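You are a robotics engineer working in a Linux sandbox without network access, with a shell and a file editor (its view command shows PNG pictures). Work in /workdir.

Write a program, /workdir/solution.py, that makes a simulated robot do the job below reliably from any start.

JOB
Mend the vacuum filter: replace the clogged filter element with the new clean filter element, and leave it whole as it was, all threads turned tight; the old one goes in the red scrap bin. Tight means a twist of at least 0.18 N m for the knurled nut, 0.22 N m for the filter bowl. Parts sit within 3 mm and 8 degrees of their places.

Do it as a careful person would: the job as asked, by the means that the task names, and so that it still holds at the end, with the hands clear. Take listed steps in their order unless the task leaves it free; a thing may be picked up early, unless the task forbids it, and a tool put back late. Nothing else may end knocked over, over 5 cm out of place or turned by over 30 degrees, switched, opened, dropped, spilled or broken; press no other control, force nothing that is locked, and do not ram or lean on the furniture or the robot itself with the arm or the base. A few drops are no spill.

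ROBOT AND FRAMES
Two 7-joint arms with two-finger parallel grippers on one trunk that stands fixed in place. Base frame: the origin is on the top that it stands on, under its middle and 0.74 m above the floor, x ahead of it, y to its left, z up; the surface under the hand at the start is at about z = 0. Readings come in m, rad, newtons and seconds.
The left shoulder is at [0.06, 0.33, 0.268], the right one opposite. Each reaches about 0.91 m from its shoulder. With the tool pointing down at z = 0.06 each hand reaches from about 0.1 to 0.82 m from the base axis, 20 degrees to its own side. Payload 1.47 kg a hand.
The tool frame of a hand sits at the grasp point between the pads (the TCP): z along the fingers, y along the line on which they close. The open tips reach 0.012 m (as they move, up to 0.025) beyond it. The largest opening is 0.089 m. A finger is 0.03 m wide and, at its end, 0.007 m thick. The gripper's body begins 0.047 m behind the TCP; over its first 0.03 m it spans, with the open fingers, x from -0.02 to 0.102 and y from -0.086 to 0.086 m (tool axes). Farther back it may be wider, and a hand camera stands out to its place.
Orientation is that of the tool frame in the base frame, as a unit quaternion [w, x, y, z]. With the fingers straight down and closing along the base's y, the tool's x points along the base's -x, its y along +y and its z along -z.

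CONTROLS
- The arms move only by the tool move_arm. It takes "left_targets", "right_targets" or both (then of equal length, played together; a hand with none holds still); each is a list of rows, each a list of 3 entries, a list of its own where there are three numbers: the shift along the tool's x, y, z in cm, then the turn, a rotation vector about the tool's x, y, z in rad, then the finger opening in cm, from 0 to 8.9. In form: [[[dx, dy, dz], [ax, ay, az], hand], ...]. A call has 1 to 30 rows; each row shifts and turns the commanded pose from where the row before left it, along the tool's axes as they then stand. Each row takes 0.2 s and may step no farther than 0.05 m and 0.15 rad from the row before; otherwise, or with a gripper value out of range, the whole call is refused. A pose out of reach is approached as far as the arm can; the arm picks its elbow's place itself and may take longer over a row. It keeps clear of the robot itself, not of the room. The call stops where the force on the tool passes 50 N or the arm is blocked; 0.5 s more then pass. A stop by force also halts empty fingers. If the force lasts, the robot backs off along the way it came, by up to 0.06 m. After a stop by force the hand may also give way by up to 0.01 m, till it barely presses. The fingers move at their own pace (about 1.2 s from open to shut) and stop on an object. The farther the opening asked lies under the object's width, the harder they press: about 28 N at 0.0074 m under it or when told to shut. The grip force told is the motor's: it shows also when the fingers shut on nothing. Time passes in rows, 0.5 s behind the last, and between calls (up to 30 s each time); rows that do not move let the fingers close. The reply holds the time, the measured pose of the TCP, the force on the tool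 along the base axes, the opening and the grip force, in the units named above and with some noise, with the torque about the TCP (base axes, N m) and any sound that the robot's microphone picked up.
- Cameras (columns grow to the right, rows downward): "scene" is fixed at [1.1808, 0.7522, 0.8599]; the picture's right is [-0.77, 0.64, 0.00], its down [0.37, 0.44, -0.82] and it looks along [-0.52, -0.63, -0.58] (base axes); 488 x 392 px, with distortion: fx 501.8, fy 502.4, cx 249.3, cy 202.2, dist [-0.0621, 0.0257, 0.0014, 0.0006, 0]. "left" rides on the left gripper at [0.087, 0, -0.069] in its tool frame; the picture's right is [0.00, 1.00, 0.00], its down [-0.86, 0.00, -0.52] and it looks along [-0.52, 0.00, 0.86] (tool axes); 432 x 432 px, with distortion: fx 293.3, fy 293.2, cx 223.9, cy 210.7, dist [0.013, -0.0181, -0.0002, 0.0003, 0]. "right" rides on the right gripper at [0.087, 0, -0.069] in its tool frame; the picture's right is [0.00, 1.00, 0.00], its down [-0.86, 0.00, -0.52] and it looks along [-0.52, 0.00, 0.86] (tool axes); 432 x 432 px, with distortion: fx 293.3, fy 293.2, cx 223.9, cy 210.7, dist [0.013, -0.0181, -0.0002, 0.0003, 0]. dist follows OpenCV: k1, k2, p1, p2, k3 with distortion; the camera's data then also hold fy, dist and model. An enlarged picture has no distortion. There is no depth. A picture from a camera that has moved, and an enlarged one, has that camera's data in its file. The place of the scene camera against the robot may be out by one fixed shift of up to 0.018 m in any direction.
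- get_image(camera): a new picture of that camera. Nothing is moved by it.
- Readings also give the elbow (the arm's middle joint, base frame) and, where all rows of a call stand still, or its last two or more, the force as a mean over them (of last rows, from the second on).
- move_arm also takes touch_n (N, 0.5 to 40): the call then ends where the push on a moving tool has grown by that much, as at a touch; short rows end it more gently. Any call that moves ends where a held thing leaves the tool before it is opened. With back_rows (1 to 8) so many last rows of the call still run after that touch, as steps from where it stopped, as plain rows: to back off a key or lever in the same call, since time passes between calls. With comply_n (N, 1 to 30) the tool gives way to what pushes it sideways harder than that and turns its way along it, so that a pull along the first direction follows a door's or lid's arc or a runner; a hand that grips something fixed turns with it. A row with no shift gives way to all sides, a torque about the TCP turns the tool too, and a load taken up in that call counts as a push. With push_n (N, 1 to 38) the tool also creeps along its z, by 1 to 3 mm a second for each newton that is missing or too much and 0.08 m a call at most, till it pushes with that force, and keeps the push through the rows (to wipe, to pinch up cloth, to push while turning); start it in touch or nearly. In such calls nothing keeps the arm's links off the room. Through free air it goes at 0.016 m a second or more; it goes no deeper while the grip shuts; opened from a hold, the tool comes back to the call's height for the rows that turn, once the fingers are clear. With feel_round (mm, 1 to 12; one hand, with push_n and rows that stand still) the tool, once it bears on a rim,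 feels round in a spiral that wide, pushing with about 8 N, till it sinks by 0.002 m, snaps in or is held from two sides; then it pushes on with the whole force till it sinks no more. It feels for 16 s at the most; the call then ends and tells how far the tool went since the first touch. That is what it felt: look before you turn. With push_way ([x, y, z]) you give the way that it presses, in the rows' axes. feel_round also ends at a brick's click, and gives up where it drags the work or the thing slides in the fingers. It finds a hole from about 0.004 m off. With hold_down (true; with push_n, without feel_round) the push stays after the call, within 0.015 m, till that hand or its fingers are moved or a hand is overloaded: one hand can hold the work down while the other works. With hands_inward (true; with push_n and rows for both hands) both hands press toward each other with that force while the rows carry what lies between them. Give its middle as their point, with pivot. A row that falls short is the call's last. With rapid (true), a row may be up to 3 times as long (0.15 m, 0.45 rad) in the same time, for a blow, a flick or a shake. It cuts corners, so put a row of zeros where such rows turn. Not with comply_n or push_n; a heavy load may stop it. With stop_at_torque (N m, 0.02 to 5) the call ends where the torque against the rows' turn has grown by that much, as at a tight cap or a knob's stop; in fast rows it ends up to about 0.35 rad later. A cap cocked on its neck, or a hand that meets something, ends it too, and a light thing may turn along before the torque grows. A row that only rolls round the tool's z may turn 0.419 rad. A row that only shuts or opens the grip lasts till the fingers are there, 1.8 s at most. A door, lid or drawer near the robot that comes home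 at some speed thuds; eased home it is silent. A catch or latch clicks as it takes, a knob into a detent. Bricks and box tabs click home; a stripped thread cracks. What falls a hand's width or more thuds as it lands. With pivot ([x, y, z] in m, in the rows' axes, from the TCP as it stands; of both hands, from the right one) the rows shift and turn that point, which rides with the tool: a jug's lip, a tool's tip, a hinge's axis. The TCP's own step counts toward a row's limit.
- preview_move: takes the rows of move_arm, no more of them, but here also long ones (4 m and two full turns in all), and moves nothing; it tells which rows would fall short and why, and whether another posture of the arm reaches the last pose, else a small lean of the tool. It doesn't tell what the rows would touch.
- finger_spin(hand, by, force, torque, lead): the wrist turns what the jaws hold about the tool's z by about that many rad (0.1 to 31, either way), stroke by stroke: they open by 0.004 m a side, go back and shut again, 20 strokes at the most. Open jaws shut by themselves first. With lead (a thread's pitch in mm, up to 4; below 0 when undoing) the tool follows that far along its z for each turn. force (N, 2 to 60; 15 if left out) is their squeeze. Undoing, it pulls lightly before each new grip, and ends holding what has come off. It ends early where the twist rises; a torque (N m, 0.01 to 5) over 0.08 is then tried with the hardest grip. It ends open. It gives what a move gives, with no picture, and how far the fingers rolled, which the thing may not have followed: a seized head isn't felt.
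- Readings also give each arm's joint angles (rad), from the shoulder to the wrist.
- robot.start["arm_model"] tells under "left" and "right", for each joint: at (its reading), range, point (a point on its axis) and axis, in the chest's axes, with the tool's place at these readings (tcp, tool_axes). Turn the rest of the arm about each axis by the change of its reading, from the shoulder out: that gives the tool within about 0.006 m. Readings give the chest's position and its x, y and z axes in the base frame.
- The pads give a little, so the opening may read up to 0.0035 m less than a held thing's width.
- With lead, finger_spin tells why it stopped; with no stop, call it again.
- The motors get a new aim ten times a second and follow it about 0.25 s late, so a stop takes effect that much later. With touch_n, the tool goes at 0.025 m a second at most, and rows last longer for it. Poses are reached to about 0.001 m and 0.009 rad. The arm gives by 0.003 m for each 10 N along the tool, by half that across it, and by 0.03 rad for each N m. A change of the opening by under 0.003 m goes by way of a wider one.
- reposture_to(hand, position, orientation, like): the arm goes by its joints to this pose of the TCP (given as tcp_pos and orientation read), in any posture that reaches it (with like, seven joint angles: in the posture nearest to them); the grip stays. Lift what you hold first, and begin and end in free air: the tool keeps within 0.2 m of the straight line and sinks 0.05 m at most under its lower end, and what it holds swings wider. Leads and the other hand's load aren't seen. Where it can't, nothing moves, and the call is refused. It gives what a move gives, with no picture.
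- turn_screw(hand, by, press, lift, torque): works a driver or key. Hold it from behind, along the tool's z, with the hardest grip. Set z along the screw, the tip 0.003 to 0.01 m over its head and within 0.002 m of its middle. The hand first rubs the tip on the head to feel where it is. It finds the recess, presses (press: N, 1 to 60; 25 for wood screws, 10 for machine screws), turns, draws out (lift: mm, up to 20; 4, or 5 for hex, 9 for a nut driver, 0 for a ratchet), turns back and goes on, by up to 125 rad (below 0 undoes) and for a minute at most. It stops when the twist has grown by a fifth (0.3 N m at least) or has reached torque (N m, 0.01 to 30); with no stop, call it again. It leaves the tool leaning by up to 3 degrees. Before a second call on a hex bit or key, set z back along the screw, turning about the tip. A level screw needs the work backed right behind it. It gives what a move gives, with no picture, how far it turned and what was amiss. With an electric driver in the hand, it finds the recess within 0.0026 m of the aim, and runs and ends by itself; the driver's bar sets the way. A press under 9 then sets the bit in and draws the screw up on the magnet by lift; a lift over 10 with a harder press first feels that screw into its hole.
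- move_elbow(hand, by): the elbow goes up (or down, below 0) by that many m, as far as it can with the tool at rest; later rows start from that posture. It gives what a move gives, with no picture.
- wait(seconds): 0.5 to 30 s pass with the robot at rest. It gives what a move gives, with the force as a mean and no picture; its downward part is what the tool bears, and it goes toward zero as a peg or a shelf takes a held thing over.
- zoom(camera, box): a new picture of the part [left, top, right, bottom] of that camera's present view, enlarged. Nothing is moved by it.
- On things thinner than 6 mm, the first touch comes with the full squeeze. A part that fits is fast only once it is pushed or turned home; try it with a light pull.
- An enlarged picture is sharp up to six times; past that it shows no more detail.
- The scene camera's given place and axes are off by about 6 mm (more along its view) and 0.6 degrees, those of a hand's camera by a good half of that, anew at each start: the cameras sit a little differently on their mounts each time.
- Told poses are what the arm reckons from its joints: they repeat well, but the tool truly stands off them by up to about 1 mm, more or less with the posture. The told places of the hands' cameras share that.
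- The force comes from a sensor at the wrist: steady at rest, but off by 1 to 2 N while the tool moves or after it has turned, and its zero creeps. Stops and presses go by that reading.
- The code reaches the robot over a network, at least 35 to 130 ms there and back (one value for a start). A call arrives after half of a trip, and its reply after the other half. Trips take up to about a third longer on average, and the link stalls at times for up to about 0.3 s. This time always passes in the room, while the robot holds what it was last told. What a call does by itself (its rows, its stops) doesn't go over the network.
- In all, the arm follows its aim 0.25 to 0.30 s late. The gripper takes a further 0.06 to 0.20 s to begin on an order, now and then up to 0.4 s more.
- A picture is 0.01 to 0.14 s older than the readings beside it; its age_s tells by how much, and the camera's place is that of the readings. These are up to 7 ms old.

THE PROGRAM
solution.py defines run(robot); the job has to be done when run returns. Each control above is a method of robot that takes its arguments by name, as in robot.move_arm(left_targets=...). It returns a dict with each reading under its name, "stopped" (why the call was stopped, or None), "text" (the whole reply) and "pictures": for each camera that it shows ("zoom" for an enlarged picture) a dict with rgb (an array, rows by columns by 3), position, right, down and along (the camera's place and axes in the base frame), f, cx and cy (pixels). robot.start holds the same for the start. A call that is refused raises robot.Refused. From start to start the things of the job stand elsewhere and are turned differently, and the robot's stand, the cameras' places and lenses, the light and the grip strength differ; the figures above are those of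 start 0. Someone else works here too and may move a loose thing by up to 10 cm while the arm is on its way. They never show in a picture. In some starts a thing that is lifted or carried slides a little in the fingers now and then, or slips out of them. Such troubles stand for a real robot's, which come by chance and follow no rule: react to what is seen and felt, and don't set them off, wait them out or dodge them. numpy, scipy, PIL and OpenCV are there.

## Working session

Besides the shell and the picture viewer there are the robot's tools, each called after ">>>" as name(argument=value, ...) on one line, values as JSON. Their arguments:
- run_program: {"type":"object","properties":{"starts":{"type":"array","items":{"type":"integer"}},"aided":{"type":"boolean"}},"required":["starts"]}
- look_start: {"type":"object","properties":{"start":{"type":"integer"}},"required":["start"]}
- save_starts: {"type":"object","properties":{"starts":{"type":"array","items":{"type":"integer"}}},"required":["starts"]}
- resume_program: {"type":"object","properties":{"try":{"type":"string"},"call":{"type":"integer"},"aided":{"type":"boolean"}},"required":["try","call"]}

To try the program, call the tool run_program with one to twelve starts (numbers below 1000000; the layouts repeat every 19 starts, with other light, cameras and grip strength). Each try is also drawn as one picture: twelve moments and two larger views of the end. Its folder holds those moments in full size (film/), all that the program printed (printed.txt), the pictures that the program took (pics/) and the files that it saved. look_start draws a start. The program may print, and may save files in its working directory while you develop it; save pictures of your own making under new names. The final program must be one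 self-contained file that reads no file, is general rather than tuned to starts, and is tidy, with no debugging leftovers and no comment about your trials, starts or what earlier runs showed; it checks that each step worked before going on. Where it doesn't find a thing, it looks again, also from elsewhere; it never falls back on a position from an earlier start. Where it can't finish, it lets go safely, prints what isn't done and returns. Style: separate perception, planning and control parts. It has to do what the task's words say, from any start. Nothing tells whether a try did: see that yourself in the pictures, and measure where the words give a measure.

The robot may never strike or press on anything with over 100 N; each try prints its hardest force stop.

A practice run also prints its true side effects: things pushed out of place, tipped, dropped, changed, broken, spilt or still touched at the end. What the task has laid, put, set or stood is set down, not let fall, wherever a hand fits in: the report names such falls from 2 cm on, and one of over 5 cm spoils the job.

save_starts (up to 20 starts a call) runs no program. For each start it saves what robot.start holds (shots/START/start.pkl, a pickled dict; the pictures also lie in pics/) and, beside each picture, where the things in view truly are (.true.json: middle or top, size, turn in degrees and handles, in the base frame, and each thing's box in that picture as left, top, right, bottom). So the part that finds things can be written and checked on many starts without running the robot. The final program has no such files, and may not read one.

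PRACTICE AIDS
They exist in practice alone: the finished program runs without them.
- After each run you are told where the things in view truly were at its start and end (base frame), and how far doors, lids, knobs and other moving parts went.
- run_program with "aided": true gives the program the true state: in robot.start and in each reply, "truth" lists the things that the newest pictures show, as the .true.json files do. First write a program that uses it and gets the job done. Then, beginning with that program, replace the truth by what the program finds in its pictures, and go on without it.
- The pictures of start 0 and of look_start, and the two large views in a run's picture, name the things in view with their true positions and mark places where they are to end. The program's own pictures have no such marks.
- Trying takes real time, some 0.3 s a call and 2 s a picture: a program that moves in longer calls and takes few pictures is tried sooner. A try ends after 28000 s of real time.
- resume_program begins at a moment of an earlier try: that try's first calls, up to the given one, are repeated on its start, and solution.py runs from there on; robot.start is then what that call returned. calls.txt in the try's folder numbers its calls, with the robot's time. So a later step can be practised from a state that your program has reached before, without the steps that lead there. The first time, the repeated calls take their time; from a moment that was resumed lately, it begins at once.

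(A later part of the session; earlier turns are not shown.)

```bash
cd /workdir && cut -c1-220 runs/017_start12/log.txt | grep -v 'zoom' | sed -n 1,215p
```

```text
>> survey []
    1 get_image {'camera': 'left'}
        T clean filter element [0.351, -0.197, 0.028] tilt 0 yaw 36.0 [0.0, 0.056]
        T baffle cap [0.39, 0.03, 0.1] tilt 0 yaw -90.0 [0.094, 0.106]
        T knurled nut [0.39, 0.03, 0.114] tilt 0 yaw -90.0 [0.106, 0.122]
        T filter bowl [0.39, 0.03, 0.088] tilt 0 yaw -90.0 [0.042, 0.134]
        T clogged filter element [0.39, 0.03, 0.07] tilt 0 yaw -90.0 [0.042, 0.098]
        T red scrap bin [0.253, 0.201, 0.038] tilt 0 yaw -128.0 [0.0, 0.075]
        T leaflet [0.698, 0.007, 0.133] tilt 0 yaw -87.0 [0.0, 0.265]
    2 2.1 l move_arm 7  [367.6 136.4 312.4] F [0.2, -0.3, 0.2] Tz -0.01 gap 0.0888 0.2 q [ 0.5 -0.4  0.1  2.2  0.   1.4 -0.5] 
    3 get_image {'camera': 'left'}
    4 4.0 l move_arm 6  [367.8 136.7 312.3] F [0.1, -0.4, 0.4] Tz -0.01 gap 0.0888 0.0 q [ 0.1 -0.4  0.4  2.2  0.2  1.4  1.5] 
    5 get_image {'camera': 'left'}
    6 get_image {'camera': 'right'}
    7 6.0 r move_arm 6  [ 377.9 -103.9  360.2] F [2.8, 0.3, -0.8] Tz 0.03 gap 0.0888 0.1 q [ 0.6 -0.3 -0.   2.  -0.   1.5 -0.4] 
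    8 get_image {'camera': 'right'}
    9 7.9 r move_arm 6  [ 378.  -104.6  360.5] F [2.8, 0.3, -0.5] Tz 0.02 gap 0.0888 0.0 q [ 0.4 -0.3  0.2  2.   0.1  1.5  1.6] 
    10 get_image {'camera': 'right'}
  = find_bin [] [[0.254 0.2   0.   ],4.0492] 1.5s
  = find_filter [] [[0.39 0.03 0.  ],[ 0.185 -0.695  0.   ],[ 0.215 -0.69   0.   ]] 0.6s
>> use [right]
    11 13.8 l move_arm 15  [245.3 213.2 630.9] F [0.1, -0.4, 0.2] Tz 0.0 gap 0.0888 0.1 q [ 0.4 -0.2  0.1  0.9  0.   2.4 -0.1] 
  = use [right] . 0.0s
    12 16.5 r move_arm 10  [ 377.3 -103.6  359.9] F [0.9, 0.0, -0.1] Tz 0.0 gap 0.0888 0.0 q [ 0.9 -0.3 -0.2  2.  -0.1  1.5 -2. ] 
    13 17.9 r move_arm 4  [389.9  30.4 319.9] F [0.3, -0.1, 0.2] Tz 0.0 gap 0.0888 0.0 q [ 0.9  0.  -0.1  1.7  0.   1.4 -2.1] 
    14 get_image {'camera': 'right'}
    15 19.8 r move_arm 6  [389.7  30.  320. ] F [2.8, -0.3, -0.9] Tz 0.02 gap 0.0888 0.1 q [ 0.9  0.  -0.1  1.7  0.   1.4  0. ] 
    16 get_image {'camera': 'right'}
    17 21.7 r move_arm 6  [389.9  30.  320.6] F [2.4, 0.0, -0.8] Tz 0.02 gap 0.0888 0.0 q [ 0.9  0.  -0.1  1.7  0.   1.4  2.1] 
    18 get_image {'camera': 'right'}
  = find_filter [] [[0.39 0.03 0.  ]] 0.4s
  = fit_standing [knurled nut] [Lie[389.3  32.5 104. ][0. 0. 1.],0.8617] 0.6s
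  = find_bin [] [[0.254 0.196 0.   ],4.1190] 1.8s
>> calibrate []
>> travel [Pose[389.3  32.5 164. ],-1.27,0.00]
    20 26.6 r move_arm 4  [389.1  32.1 164.8] F [2.7, 0.4, -0.5] Tz 0.02 gap 0.0888 0.0 q [ 0.9  0.1 -0.   2.1  0.   0.9  2.1] 
  = fit_standing [knurled nut] [Lie[390.4  32.5 103.4][0. 0. 1.],0.4290] 0.7s
>> travel [Pose[389.3  32.5 164. ],0.83,0.00]
    22 29.3 r move_arm 6  [388.5  32.6 164. ] F [2.8, 0.0, -0.6] Tz 0.02 gap 0.0888 0.1 q [ 0.7  0.1  0.1  2.1 -0.   0.9  0. ] 
  = fit_standing [knurled nut] [Lie[387.4  27.5 103.5][-0.  0.  1.],0.8795] 0.7s
>> travel [Pose[389.3  32.5 164. ],2.93,0.00]
    24 32.1 r move_arm 6  [389.4  32.  164.1] F [0.4, 0.0, -0.1] Tz -0.01 gap 0.0888 0.0 q [ 0.6  0.1  0.3  2.1 -0.   0.9 -2.1] 
  = fit_standing [knurled nut] [Lie[393.3  27.6 103.9][ 0. -0.  1.],0.8043] 0.7s
  = stud [0.3903 0.0292 0.    ] [ 0.0032  0.001  -0.0023]
>> remove [filter bowl]
>> use [right]
  = use [right] . 0.0s
>> take_off [filter bowl]
>> travel [Pose[390.3  29.2 174. ],-1.57,0.00]
    26 36.2 r move_arm 13  [389.7  28.2 174. ] F [2.1, 0.1, -0.6] Tz 0.02 gap 0.0748 0.2 q [ 0.7  0.1  0.1  2.1 -0.   1.   2.4] 
  = fit_on_stud [filter bowl] [Lie[390.3  29.2  42. ][ 0. -0.  1.],0.6329] 0.1s
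    28 39.2 r move_arm 10 {'touch_n': 6} [390.1  28.5 125.3] F [0.2, -0.3, 0.1] Tz 0.0 gap 0.0748 0.0 q [ 0.9  0.2 -0.   2.1  0.   0.8  2.4] 
>> unscrew [filter bowl]
>> regrip [filter bowl,1]
    29 40.0 r move_arm 1  [389.9  28.3 125. ] F [-0.2, -0.1, 0.0] Tz 0.0 gap 0.0748 0.0 q [ 0.9  0.2 -0.1  2.1  0.   0.8  2.6] 
  = fit_on_stud [filter bowl] [Lie[390.3  29.2  41.5][-0. -0.  1.],0.4526] 0.1s
    31 40.9 r move_arm 1  [390.   28.3 125.1] F [0.0, 0.0, 0.2] Tz 0.0 gap 0.0748 0.1 q [ 0.9  0.2 -0.1  2.1  0.   0.8  2.6] 
    32 42.8 r move_arm 1  [389.6  28.4 124.2] F [-0.9, -0.2, 0.5] Tz -0.01 gap 0.0552 23.8 q [ 0.9  0.2 -0.1  2.1  0.   0.8  2.6] 
  = regrip [filter bowl] 0.0415 0.1s
    33 47.6 r move_arm 21  [388.3  29.2 125.8] F [-6.1, 0.5, -0.5] Tz -0.06 gap 0.0552 23.6 q [ 0.3  0.2  0.5  2.1 -0.1  0.8 -2.7] 
        T filter bowl [0.39, 0.03, 0.09] tilt 0 yaw -141.0 [0.044, 0.136]
    34 48.4 r move_arm 1  [388.3  29.2 125.8] F [-6.8, -0.3, 1.5] Tz -0.05 gap 0.0552 23.3 q [ 0.3  0.2  0.5  2.1 -0.1  0.8 -2.7] 
>> regrip [filter bowl,1]
    35 50.0 r move_arm 1  [388.2  29.3 125.7] F [-2.9, -0.4, 0.9] Tz -0.01 gap 0.0664 0.1 q [ 0.3  0.2  0.5  2.1 -0.1  0.8 -2.7] 
    36 53.4 r move_arm 14  [389.5  28.7 125.6] F [-0.5, -0.2, 0.1] Tz 0.0 gap 0.0664 0.0 q [0.8 0.2 0.  2.1 0.  0.8 2.8] 
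  = fit_on_stud [filter bowl] [Lie[390.3  29.2  43.3][-0. -0.  1.],0.5169] 0.1s
    38 54.4 r move_arm 1  [389.5  28.4 125.4] F [-0.6, -0.1, 0.0] Tz 0.01 gap 0.0664 0.0 q [0.8 0.2 0.  2.1 0.  0.8 2.8] 
    39 55.8 r move_arm 1  [389.3  28.5 125.5] F [-1.1, 0.0, 0.8] Tz 0.0 gap 0.0557 26.5 q [0.8 0.2 0.  2.1 0.  0.8 2.8] 
  = regrip [filter bowl] 0.0433 0.1s
    40 59.2 r move_arm 14  [388.5  29.4 127.3] F [-5.0, 2.5, -1.3] Tz -0.04 gap 0.0557 26.1 q [ 0.4  0.2  0.5  2.1 -0.1  0.8 -2.5] 
        T filter bowl [0.39, 0.03, 0.092] tilt 0 yaw 169.0 [0.046, 0.138]
    41 60.0 r move_arm 1  [388.5  29.4 127.3] F [-5.5, 2.2, 0.2] Tz -0.04 gap 0.0557 26.6 q [ 0.4  0.2  0.5  2.1 -0.1  0.8 -2.5] 
>> regrip [filter bowl,1]
    42 61.0 r move_arm 1  [389.8  28.7 127.4] F [-2.7, -0.4, 0.9] Tz -0.01 gap 0.0669 0.1 q [ 0.4  0.2  0.5  2.1 -0.1  0.8 -2.6] 
    43 64.2 r move_arm 13  [390.1  27.7 126.7] F [-0.3, 0.0, 0.3] Tz 0.0 gap 0.0669 0.1 q [ 0.8  0.2 -0.   2.1 -0.   0.8  2.8] 
  = fit_on_stud [filter bowl] [Lie[390.3  29.2  45. ][-0. -0.  1.],0.4687] 0.1s
    45 65.2 r move_arm 1  [389.8  28.  126.6] F [-0.5, 0.1, 0.2] Tz 0.0 gap 0.0669 0.0 q [ 0.8  0.2  0.   2.1 -0.   0.8  2.8] 
    46 66.4 r move_arm 1  [389.2  28.7 126.9] F [-2.9, 0.3, 0.9] Tz 0.02 gap 0.0552 24.1 q [0.8 0.2 0.  2.1 0.  0.8 2.8] 
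  = regrip [filter bowl] 0.0450 0.1s
    47 69.8 r move_arm 14  [388.5  29.6 128.7] F [-4.0, 4.0, -2.4] Tz -0.06 gap 0.0552 23.7 q [ 0.4  0.2  0.5  2.1 -0.1  0.9 -2.5] 
        T filter bowl [0.39, 0.03, 0.093] tilt 0 yaw 118.0 [0.047, 0.139]
    48 71.0 r move_arm 3 {'touch_n': 4} [388.6  29.6 128.7] F [-3.4, 0.5, 0.4] Tz 0.0 gap 0.0552 24.1 q [ 0.4  0.2  0.5  2.1 -0.1  0.9 -2.5] {'stopped': '3 (right hand): touch'}
    49 71.8 r move_arm 1  [388.6  29.6 128.7] F [-4.2, 1.2, -1.3] Tz -0.03 gap 0.0552 24.3 q [ 0.4  0.2  0.5  2.1 -0.1  0.9 -2.5] 
>> regrip [filter bowl,1]
    50 73.5 r move_arm 1  [388.6  29.6 128.7] F [0.0, 0.0, 0.0] Tz 0.0 gap 0.0664 0.0 q [ 0.4  0.2  0.5  2.1 -0.1  0.9 -2.5] 
    51 76.7 r move_arm 13  [390.6  28.6 129.8] F [2.4, 0.2, -0.9] Tz 0.01 gap 0.0664 0.1 q [0.8 0.2 0.  2.1 0.  0.8 2.8] 
  = fit_on_stud [filter bowl] [Lie[390.3  29.2  46.7][ 0. -0.  1.],0.5379] 0.1s
    53 77.6 r move_arm 1  [389.8  28.6 129.9] F [2.1, 0.2, -0.7] Tz 0.01 gap 0.0664 0.1 q [0.8 0.2 0.  2.1 0.  0.8 2.8] 
    54 79.0 r move_arm 1  [389.5  28.8 130.1] F [1.0, 0.2, 0.0] Tz 0.03 gap 0.0557 26.9 q [0.8 0.2 0.  2.1 0.  0.8 2.8] 
  = regrip [filter bowl] 0.0467 0.1s
    55 82.6 r move_arm 14  [389.9  29.3 132.8] F [0.7, 2.9, -1.3] Tz 0.0 gap 0.0557 26.5 q [ 0.4  0.2  0.5  2.1 -0.1  0.8 -2.6] 
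        T filter bowl [0.391, 0.03, 0.096] tilt 2 yaw 70.0 [0.049, 0.143]
    56 83.8 r move_arm 3 {'touch_n': 4} [389.7  28.5 137.7] F [-0.1, 0.1, -0.7] Tz -0.01 gap 0.0557 26.6 q [ 0.4  0.2  0.5  2.1 -0.1  0.9 -2.6] 
        T filter bowl [0.391, 0.029, 0.101] tilt 2 yaw 70.0 [0.054, 0.148]
>> take [filter bowl,Lie[389.7  28.5  54.7][0. 0. 1.]]
  = grip Lie[-0.  0. 83.][ 0. -0. -1.]
    57 85.2 r move_arm 4  [389.7  28.  219. ] F [0.1, -0.1, -1.1] Tz 0.0 gap 0.0557 26.2 q [ 0.4  0.1  0.5  2.  -0.   1.1 -2.6] 
        T filter bowl [0.391, 0.029, 0.182] tilt 2 yaw 70.0 [0.135, 0.229]
>> put_aside []
  = free_spot [filter bowl] [ 0.2603 -0.0908  0.    ] 0.0s
>> first_reachable [[[0.0249,Pose[260.3 -90.8  83. ],3.27,0.00],[0.0247,Pose[260.3 -90.8  83. ],2.97,0.00],[0.0246,Pose[260.3 -90.8  83. ],2.67,0.00],[0.0244,Pose[260.3 -90.8  83. ],2.37,0.00]]]
        T filter bowl [0.391, 0.029, 0.183] tilt 2 yaw 70.0 [0.136, 0.23]
  = first_reachable [[[0.0249,Pose[260.3 -90.8  83. ],3.27,0.00],[0.0247,Pose[260.3 -90.8  83. ],2.97,0.00],[0.0246,Pose[260.3 -90.8  83. ],2.67,0.00],[0.0244,Pose[260.3 -90.8  83. ],2.37,0.00]]] Pose[260.3 -90.8  83. ],
>> travel [Pose[260.3 -90.8 183. ],3.27,0.00]
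    59 87.6 r move_arm 7  [259.8 -91.6 183.1] F [0.6, -0.1, -0.7] Tz 0.01 gap 0.0557 26.3 q [ 0.4 -0.5  0.4  2.6  0.2  1.  -2.6] 
        T filter bowl [0.261, -0.091, 0.146] tilt 2 yaw 59.0 [0.099, 0.194]
        T filter bowl [0.261, -0.092, 0.146] tilt 2 yaw 59.0 [0.099, 0.193]
  = fit_held [filter bowl] [Lie[260.8 -92.5  99.2][0. 0. 1.],0.7099] 0.4s
>> take [filter bowl,Lie[260.8 -92.5  99.2][0. 0. 1.]]
  = grip Lie[-1.  -0.  83.9][ 0.  0. -1.]
    61 93.2 r move_arm 21 {'touch_n': 3} [259.9 -91.8  83.5] F [0.0, -0.4, 0.5] Tz -0.02 gap 0.0557 26.1 q [ 0.4 -0.3  0.5  2.8  0.2  0.6 -2.6] {'stopped': '21 (right hand): touch'}
        T filter bowl [0.261, -0.092, 0.047] tilt 2 yaw 59.0 [0.0, 0.094]
    62 94.4 r move_arm 1  [259.9 -91.8  83.4] F [0.2, -0.2, 0.1] Tz 0.0 gap 0.0748 0.1 q [ 0.4 -0.3  0.5  2.8  0.2  0.6 -2.6] 
        T filter bowl [0.26, -0.092, 0.046] tilt 0 yaw 60.0 [0.0, 0.092]
    63 95.4 r move_arm 2  [259.8 -91.2 124.9] F [0.0, 0.2, -0.2] Tz 0.0 gap 0.0748 0.1 q [ 0.5 -0.4  0.4  2.7  0.2  0.8 -2.6] 
>> remove [knurled nut]
>> use [right]
  = use [right] . 0.0s
>> take_off [knurled nut]
>> travel [Pose[390.3  29.2 162. ],-1.57,0.00]
    64 102.5 r move_arm 30  [371.4  10.5 162.6] F [2.9, -0.2, -1.0] Tz 0.02 gap 0.044 0.1 q [-0.3  0.1  1.2  2.2 -0.1  0.9  1.8] 
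    65 104.1 r move_arm 5  [390.8  28.7 163.2] F [2.3, 0.1, -0.7] Tz 0.01 gap 0.044 0.1 q [-0.1  0.2  1.   2.1 -0.2  1.   2.6] 
  = fit_on_stud [knurled nut] [Lie[390.3  29.2 106. ][-0.  0.  1.],0.9338] 0.1s
    67 106.1 r move_arm 6 {'touch_n': 6} [390.3  28.  133.9] F [-0.1, 0.1, 0.2] Tz 0.0 gap 0.044 0.1 q [-0.1  0.3  1.   2.1 -0.3  0.9  2.6] 
>> unscrew [knurled nut]
>> regrip [knurled nut,1]
    68 106.9 r move_arm 1  [390.3  27.9 134. ] F [0.1, 0.0, -0.1] Tz 0.0 gap 0.044 0.0 q [-0.1  0.3  1.   2.1 -0.3  0.9  2.5] 
  = fit_on_stud [knurled nut] [Lie[390.3  29.2 105.8][-0. -0.  1.],0.8656] 0.1s
    70 107.9 r move_arm 1  [390.2  28.  134. ] F [0.0, 0.2, -0.1] Tz -0.01 gap 0.044 0.2 q [-0.1  0.3  1.   2.1 -0.3  0.9  2.5] 
    71 109.3 r move_arm 1  [390.1  28.  134. ] F [-0.5, -0.1, 0.3] Tz 0.01 gap 0.026 27.4 q [-0.1  0.3  1.   2.1 -0.3  0.9  2.5] 
  = regrip [knurled nut] 0.1058 0.1s
    72 114.2 r move_arm 21  [388.7  28.9 135.3] F [-6.3, 1.6, -3.0] Tz -0.02 gap 0.0252 27.2 q [-0.4  1.1  1.6  2.  -1.2  1.4 -2.3] 
        T knurled nut [0.39, 0.03, 0.115] tilt 0 yaw -152.0 [0.107, 0.123]
    73 115.0 r move_arm 1  [388.8  28.9 135.3] F [-7.3, 1.4, 0.2] Tz -0.04 gap 0.0252 26.0 q [-0.4  1.1  1.6  2.  -1.2  1.4 -2.3] 
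>> regrip [knurled nut,1]
    74 116.6 r move_arm 1  [388.8  28.9 135.2] F [-3.6, 0.2, 1.0] Tz -0.01 gap 0.0364 0.2 q [-0.4  1.1  1.6  2.  -1.2  1.4 -2.3] 
    75 119.8 r move_arm 13  [390.6  28.2 134.6] F [0.4, -0.2, -0.2] Tz 0.01 gap 0.0364 0.2 q [-0.2  0.3  1.   2.1 -0.4  0.9  2.4] 
  = fit_on_stud [knurled nut] [Lie[390.3  29.2 106.6][-0. -0.  1.],0.9257] 0.0s
    77 120.8 r move_arm 1  [390.6  28.3 134.5] F [0.1, 0.2, -0.2] Tz 0.0 gap 0.0364 0.2 q [-0.2  0.3  1.   2.1 -0.4  0.9  2.3] 
    78 122.0 r move_arm 1  [390.5  28.2 134.5] F [-0.1, -0.1, -0.1] Tz -0.01 gap 0.0255 25.4 q [-0.2  0.3  1.   2.1 -0.4  0.9  2.3] 
  = regrip [knurled nut] 0.1066 0.1s
    79 125.4 r move_arm 14  [389.1  29.2 135.7] F [-5.1, 2.9, -3.4] Tz -0.03 gap 0.0252 25.6 q [-0.4  1.2  1.7  2.  -1.2  1.5 -2.5] 
        T knurled nut [0.39, 0.03, 0.116] tilt 0 yaw 160.0 [0.108, 0.124]
    80 126.2 r move_arm 1  [389.1  29.2 135.7] F [-5.6, 1.8, -1.1] Tz -0.02 gap 0.0252 25.8 q [-0.4  1.2  1.7  2.  -1.2  1.5 -2.5] 
>> regrip [knurled nut,1]
    81 127.4 r move_arm 1  [390.6  28.5 136.3] F [-3.6, 0.1, 1.2] Tz -0.02 gap 0.0364 0.1 q [-0.4  1.2  1.7  2.  -1.2  1.5 -2.5] 
    82 130.6 r move_arm 13  [390.8  28.3 136.2] F [0.3, 0.2, 0.2] Tz 0.0 gap 0.0364 0.0 q [-0.2  0.3  1.   2.1 -0.4  0.9  2.4] 
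  = fit_on_stud [knurled nut] [Lie[390.3  29.2 107.5][-0. -0.  1.],0.9149] 0.1s
    84 131.8 r move_arm 2  [390.   29.  134.3] F [0.3, 0.0, 0.0] Tz 0.0 gap 0.0364 0.1 q [-0.2  0.3  1.   2.1 -0.4  0.9  2.4] 
    85 133.2 r move_arm 1  [390.1  29.4 134.5] F [1.4, 0.4, 0.2] Tz 0.0 gap 0.0255 25.2 q [-0.2  0.3  1.   2.1 -0.4  0.9  2.4] 
  = regrip [knurled nut] 0.1075 0.1s
    86 136.6 r move_arm 14  [389.9  29.9 135.3] F [-1.9, 5.0, -4.5] Tz -0.05 gap 0.0252 25.4 q [-0.4  1.2  1.7  2.  -1.2  1.5 -2.5] 
    87 137.4 r move_arm 1  [389.9  29.9 135.3] F [-2.5, 3.0, -0.7] Tz -0.03 gap 0.0252 24.6 q [-0.4  1.2  1.7  2.  -1.2  1.5 -2.5] 
>> regrip [knurled nut,1]
    88 138.7 r move_arm 1  [389.6  29.  135.3] F [-3.6, 0.0, 1.3] Tz -0.02 gap 0.0364 0.1 q [-0.4  1.2  1.7  2.  -1.2  1.5 -2.5] 
    89 142.0 r move_arm 13  [390.3  28.6 134.9] F [0.2, -0.4, -0.5] Tz 0.01 gap 0.0364 0.0 q [-0.2  0.3  1.1  2.1 -0.4  0.9  2.4] 
  = fit_on_stud [knurled nut] [Lie[390.3  29.2 108.4][-0.  0.  1.],0.9085] 0.1s
    91 142.9 r move_arm 1  [390.  29. 135.] F [0.5, 0.1, -0.1] Tz 0.01 gap 0.0364 0.0 q [-0.2  0.3  1.1  2.1 -0.4  0.9  2.3] 
    92 144.3 r move_arm 1  [390.1  29.1 135. ] F [0.9, 0.2, 0.0] Tz 0.0 gap 0.026 26.4 q [-0.2  0.3  1.1  2.1 -0.4  0.9  2.3] 
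  = regrip [knurled nut] 0.1084 0.1s
    93 147.7 r move_arm 14  [389.5  29.5 135.9] F [-3.7, 1.4, -3.6] Tz 0.01 gap 0.026 26.1 q [-0.4  1.2  1.7  2.  -1.2  1.5 -2.6] 
        T knurled nut [0.39, 0.03, 0.117] tilt 0 yaw 55.0 [0.109, 0.125]
    94 148.5 r move_arm 1  [389.5  29.5 135.9] F [-3.6, 0.3, -2.1] Tz 0.01 gap 0.026 26.1 q [-0.4  1.2  1.7  2.  -1.2  1.5 -2.5] 
>> regrip [knurled nut,1]
    95 149.8 r move_arm 1  [389.6  29.6 137.1] F [-3.5, -0.1, 1.2] Tz -0.02 gap 0.0356 0.1 q [-0.4  1.2  1.7  2.  -1.2  1.5 -2.5] 
    96 152.9 r move_arm 13  [389.8  29.5 137.4] F [0.4, -0.1, -0.2] Tz 0.0 gap 0.0356 0.0 q [-0.2  0.3  1.1  2.1 -0.4  0.9  2.4] 
  = fit_on_stud [knurled nut] [Lie[390.3  29.2 108.9][-0. -0.  1.],0.9169] 0.1s
    98 153.9 r move_arm 1  [389.7  29.2 136.3] F [0.5, -0.2, -0.1] Tz 0.01 gap 0.0356 0.0 q [-0.2  0.3  1.1  2.1 -0.4  0.9  2.4] 
    99 155.4 r move_arm 1  [390.   29.3 136.4] F [1.6, 0.3, 0.0] Tz 0.0 gap 0.0255 27.4 q [-0.2  0.3  1.1  2.1 -0.4  0.9  2.4] 
  = regrip [knurled nut] 0.1089 0.1s
    100 158.8 r move_arm 14  [389.6  29.7 137.5] F [-3.4, 2.4, -3.2] Tz -0.04 gap 0.0255 27.7 q [-0.4  1.2  1.7  2.  -1.2  1.5 -2.6] 
        T knurled nut [0.39, 0.03, 0.118] tilt 0 yaw 4.0 [0.11, 0.126]
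    101 159.6 r move_arm 1  [389.6  29.7 137.5] F [-3.6, 0.5, -1.9] Tz 0.01 gap 0.0255 27.2 q [-0.4  1.2  1.7  2.  -1.2  1.5 -2.6] 
>> regrip [knurled nut,1]
    102 160.6 r move_arm 1  [389.7  29.7 137.5] F [-3.4, -0.2, 1.0] Tz -0.01 gap 0.0356 0.0 q [-0.4  1.2  1.7  2.  -1.2  1.5 -2.6] 
    103 163.8 r move_arm 13  [390.3  29.  137.9] F [0.3, -0.1, 0.0] Tz 0.0 gap 0.0356 0.0 q [-0.2  0.3  1.1  2.1 -0.4  0.9  2.4] 
  = fit_on_stud [knurled nut] [Lie[390.3  29.2 110.1][-0. -0.  1.],0.9058] 0.1s
    105 164.8 r move_arm 1  [389.8  29.1 137.4] F [0.3, 0.1, -0.1] Tz 0.0 gap 0.0356 0.1 q [-0.2  0.3  1.1  2.1 -0.4  0.9  2.4] 
    106 166.0 r move_arm 1  [390.1  29.5 138.8] F [1.9, 0.7, 0.1] Tz 0.01 gap 0.0252 27.5 q [-0.2  0.3  1.1  2.1 -0.4  0.9  2.4] 
  = regrip [knurled nut] 0.1101 0.1s
    107 169.4 r move_arm 14  [389.7  29.5 139.6] F [-3.5, 0.5, -1.3] Tz -0.02 gap 0.0252 27.3 q [-0.4  1.2  1.7  2.  -1.2  1.5 -2.5] 
        T knurled nut [0.39, 0.03, 0.119] tilt 0 yaw -47.0 [0.111, 0.127]
    108 170.6 r move_arm 3 {'touch_n': 4} [389.7  29.5 139.6] F [-0.3, -0.1, -0.6] Tz 0.03 gap 0.0252 27.8 q [-0.4  1.2  1.7  2.  -1.2  1.5 -2.5] {'stopped': '3 (right hand): touch'}
    109 171.4 r move_arm 1  [389.7  29.5 139.6] F [-0.6, -1.8, 3.6] Tz 0.03 gap 0.0252 27.4 q [-0.4  1.2  1.7  2.  -1.2  1.5 -2.5] 
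>> regrip [knurled nut,1]
    110 173.3 r move_arm 1  [389.7  29.5 139.5] F [-0.1, 0.2, 0.0] Tz 0.0 gap 0.0364 0.0 q [-0.4  1.2  1.7  2.  -1.2  1.5 -2.5] 
    111 176.6 r move_arm 13  [389.2  29.3 137.6] F [3.5, 0.7, -0.9] Tz 0.01 gap 0.0364 0.1 q [-0.2  0.3  1.1  2.1 -0.4  0.9  2.4] 
  = fit_on_stud [knurled nut] [Lie[390.3  29.2 110.4][-0. -0.  1.],0.8787] 0.1s
    113 177.6 r move_arm 1  [389.4  29.  137.2] F [3.8, 0.4, -1.2] Tz 0.03 gap 0.0364 0.0 q [-0.2  0.3  1.1  2.1 -0.4  0.9  2.4] 
    114 179.0 r move_arm 1  [390.1  29.2 137.6] F [6.1, 1.2, -1.2] Tz 0.02 gap 0.0255 26.0 q [-0.2  0.3  1.1  2.1 -0.4  0.9  2.4] 
  = regrip [knurled nut] 0.1104 0.1s
    115 182.4 r move_arm 14  [389.8  29.2 140. ] F [-0.1, 0.0, -0.5] Tz 0.01 gap 0.0255 25.6 q [-0.4  1.2  1.7  2.  -1.2  1.5 -2.5] 
        T knurled nut [0.39, 0.03, 0.121] tilt 1 yaw -98.0 [0.113, 0.13]
    116 183.6 r move_arm 3 {'touch_n': 4} [389.5  29.  144.7] F [-0.1, 0.2, -0.5] Tz 0.0 gap 0.0255 25.9 q [-0.4  1.2  1.7  2.  -1.2  1.5 -2.5] 
        T knurled nut [0.39, 0.03, 0.126] tilt 1 yaw -98.0 [0.118, 0.134]
>> take [knurled nut,Lie[389.5  29.  118.2][0. 0. 1.]]
  = grip Lie[ 0.2 -0.  26.5][-0.01  0.   -1.  ]
    117 184.4 r move_arm 1  [389.7  28.7 154.2] F [-0.1, 0.2, -0.6] Tz -0.01 gap 0.0255 25.7 q [-0.4  1.2  1.7  2.  -1.2  1.5 -2.5] 
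        T knurled nut [0.39, 0.03, 0.136] tilt 1 yaw -98.0 [0.128, 0.144]
>> put_aside []
  = free_spot [knurled nut] [ 0.4603 -0.0908  0.    ] 0.0s
>> first_reachable [[[0.0245,Pose[460.5 -90.8  26.5],2.94,0.00],[0.0238,Pose[460.3 -91.   26.5],1.44,0.00],[0.0236,Pose[460.3 -90.9  26.5],1.14,0.00],[0.0234,Pose[460.2 -90.9  26.5],0.84,0.00]]]
  = first_reachable [[[0.0245,Pose[460.5 -90.8  26.5],2.94,0.00],[0.0238,Pose[460.3 -91.   26.5],1.44,0.00],[0.0236,Pose[460.3 -90.9  26.5],1.14,0.00],[0.0234,Pose[460.2 -90.9  26.5],0.84,0.00]]] Pose[460.5 -90.8  26.5],
>> travel [Pose[460.5 -90.8 126.6],2.94,0.00]
    119 187.7 r move_arm 11  [461.3 -89.6 126.6] F [1.7, -0.2, -1.2] Tz 0.01 gap 0.0255 26.2 q [-0.8  1.1  1.6  2.1 -1.1  1.4 -1.6] 
        T knurled nut [0.462, -0.09, 0.108] tilt 1 yaw -166.0 [0.1, 0.116]
  = fit_held [knurled nut] [Lie[462.5 -90.7  99.7][ 0.   -0.01  1.  ],0.9301] 0.4s
>> take [knurled nut,Lie[462.5 -90.7  99.7][ 0.   -0.01  1.  ]]
  = grip Lie[-1.4 -0.  26.9][-0.01 -0.   -1.  ]
    121 193.2 r move_arm 21 {'touch_n': 3} [460.8 -89.2  26.6] F [-0.4, 0.0, 0.6] Tz 0.0 gap 0.0255 25.6 q [-0.7  1.2  1.4  2.1 -1.3  1.2 -1.6] {'stopped': '21 (right hand): touch'}
        T knurled nut [0.462, -0.089, 0.008] tilt 0 yaw -166.0 [0.0, 0.016]
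    122 194.4 r move_arm 1  [460.8 -89.2  26.6] F [0.0, -0.2, 0.0] Tz 0.01 gap 0.0437 0.1 q [-0.7  1.2  1.4  2.1 -1.3  1.2 -1.6] 
    123 195.8 r move_arm 4  [461.1 -89.8 125.5] F [-0.3, 0.2, -0.2] Tz 0.01 gap 0.0437 0.0 q [-0.8  1.1  1.6  2.1 -1.1  1.4 -1.7] 
>> remove [baffle cap]
>> use [right]
```

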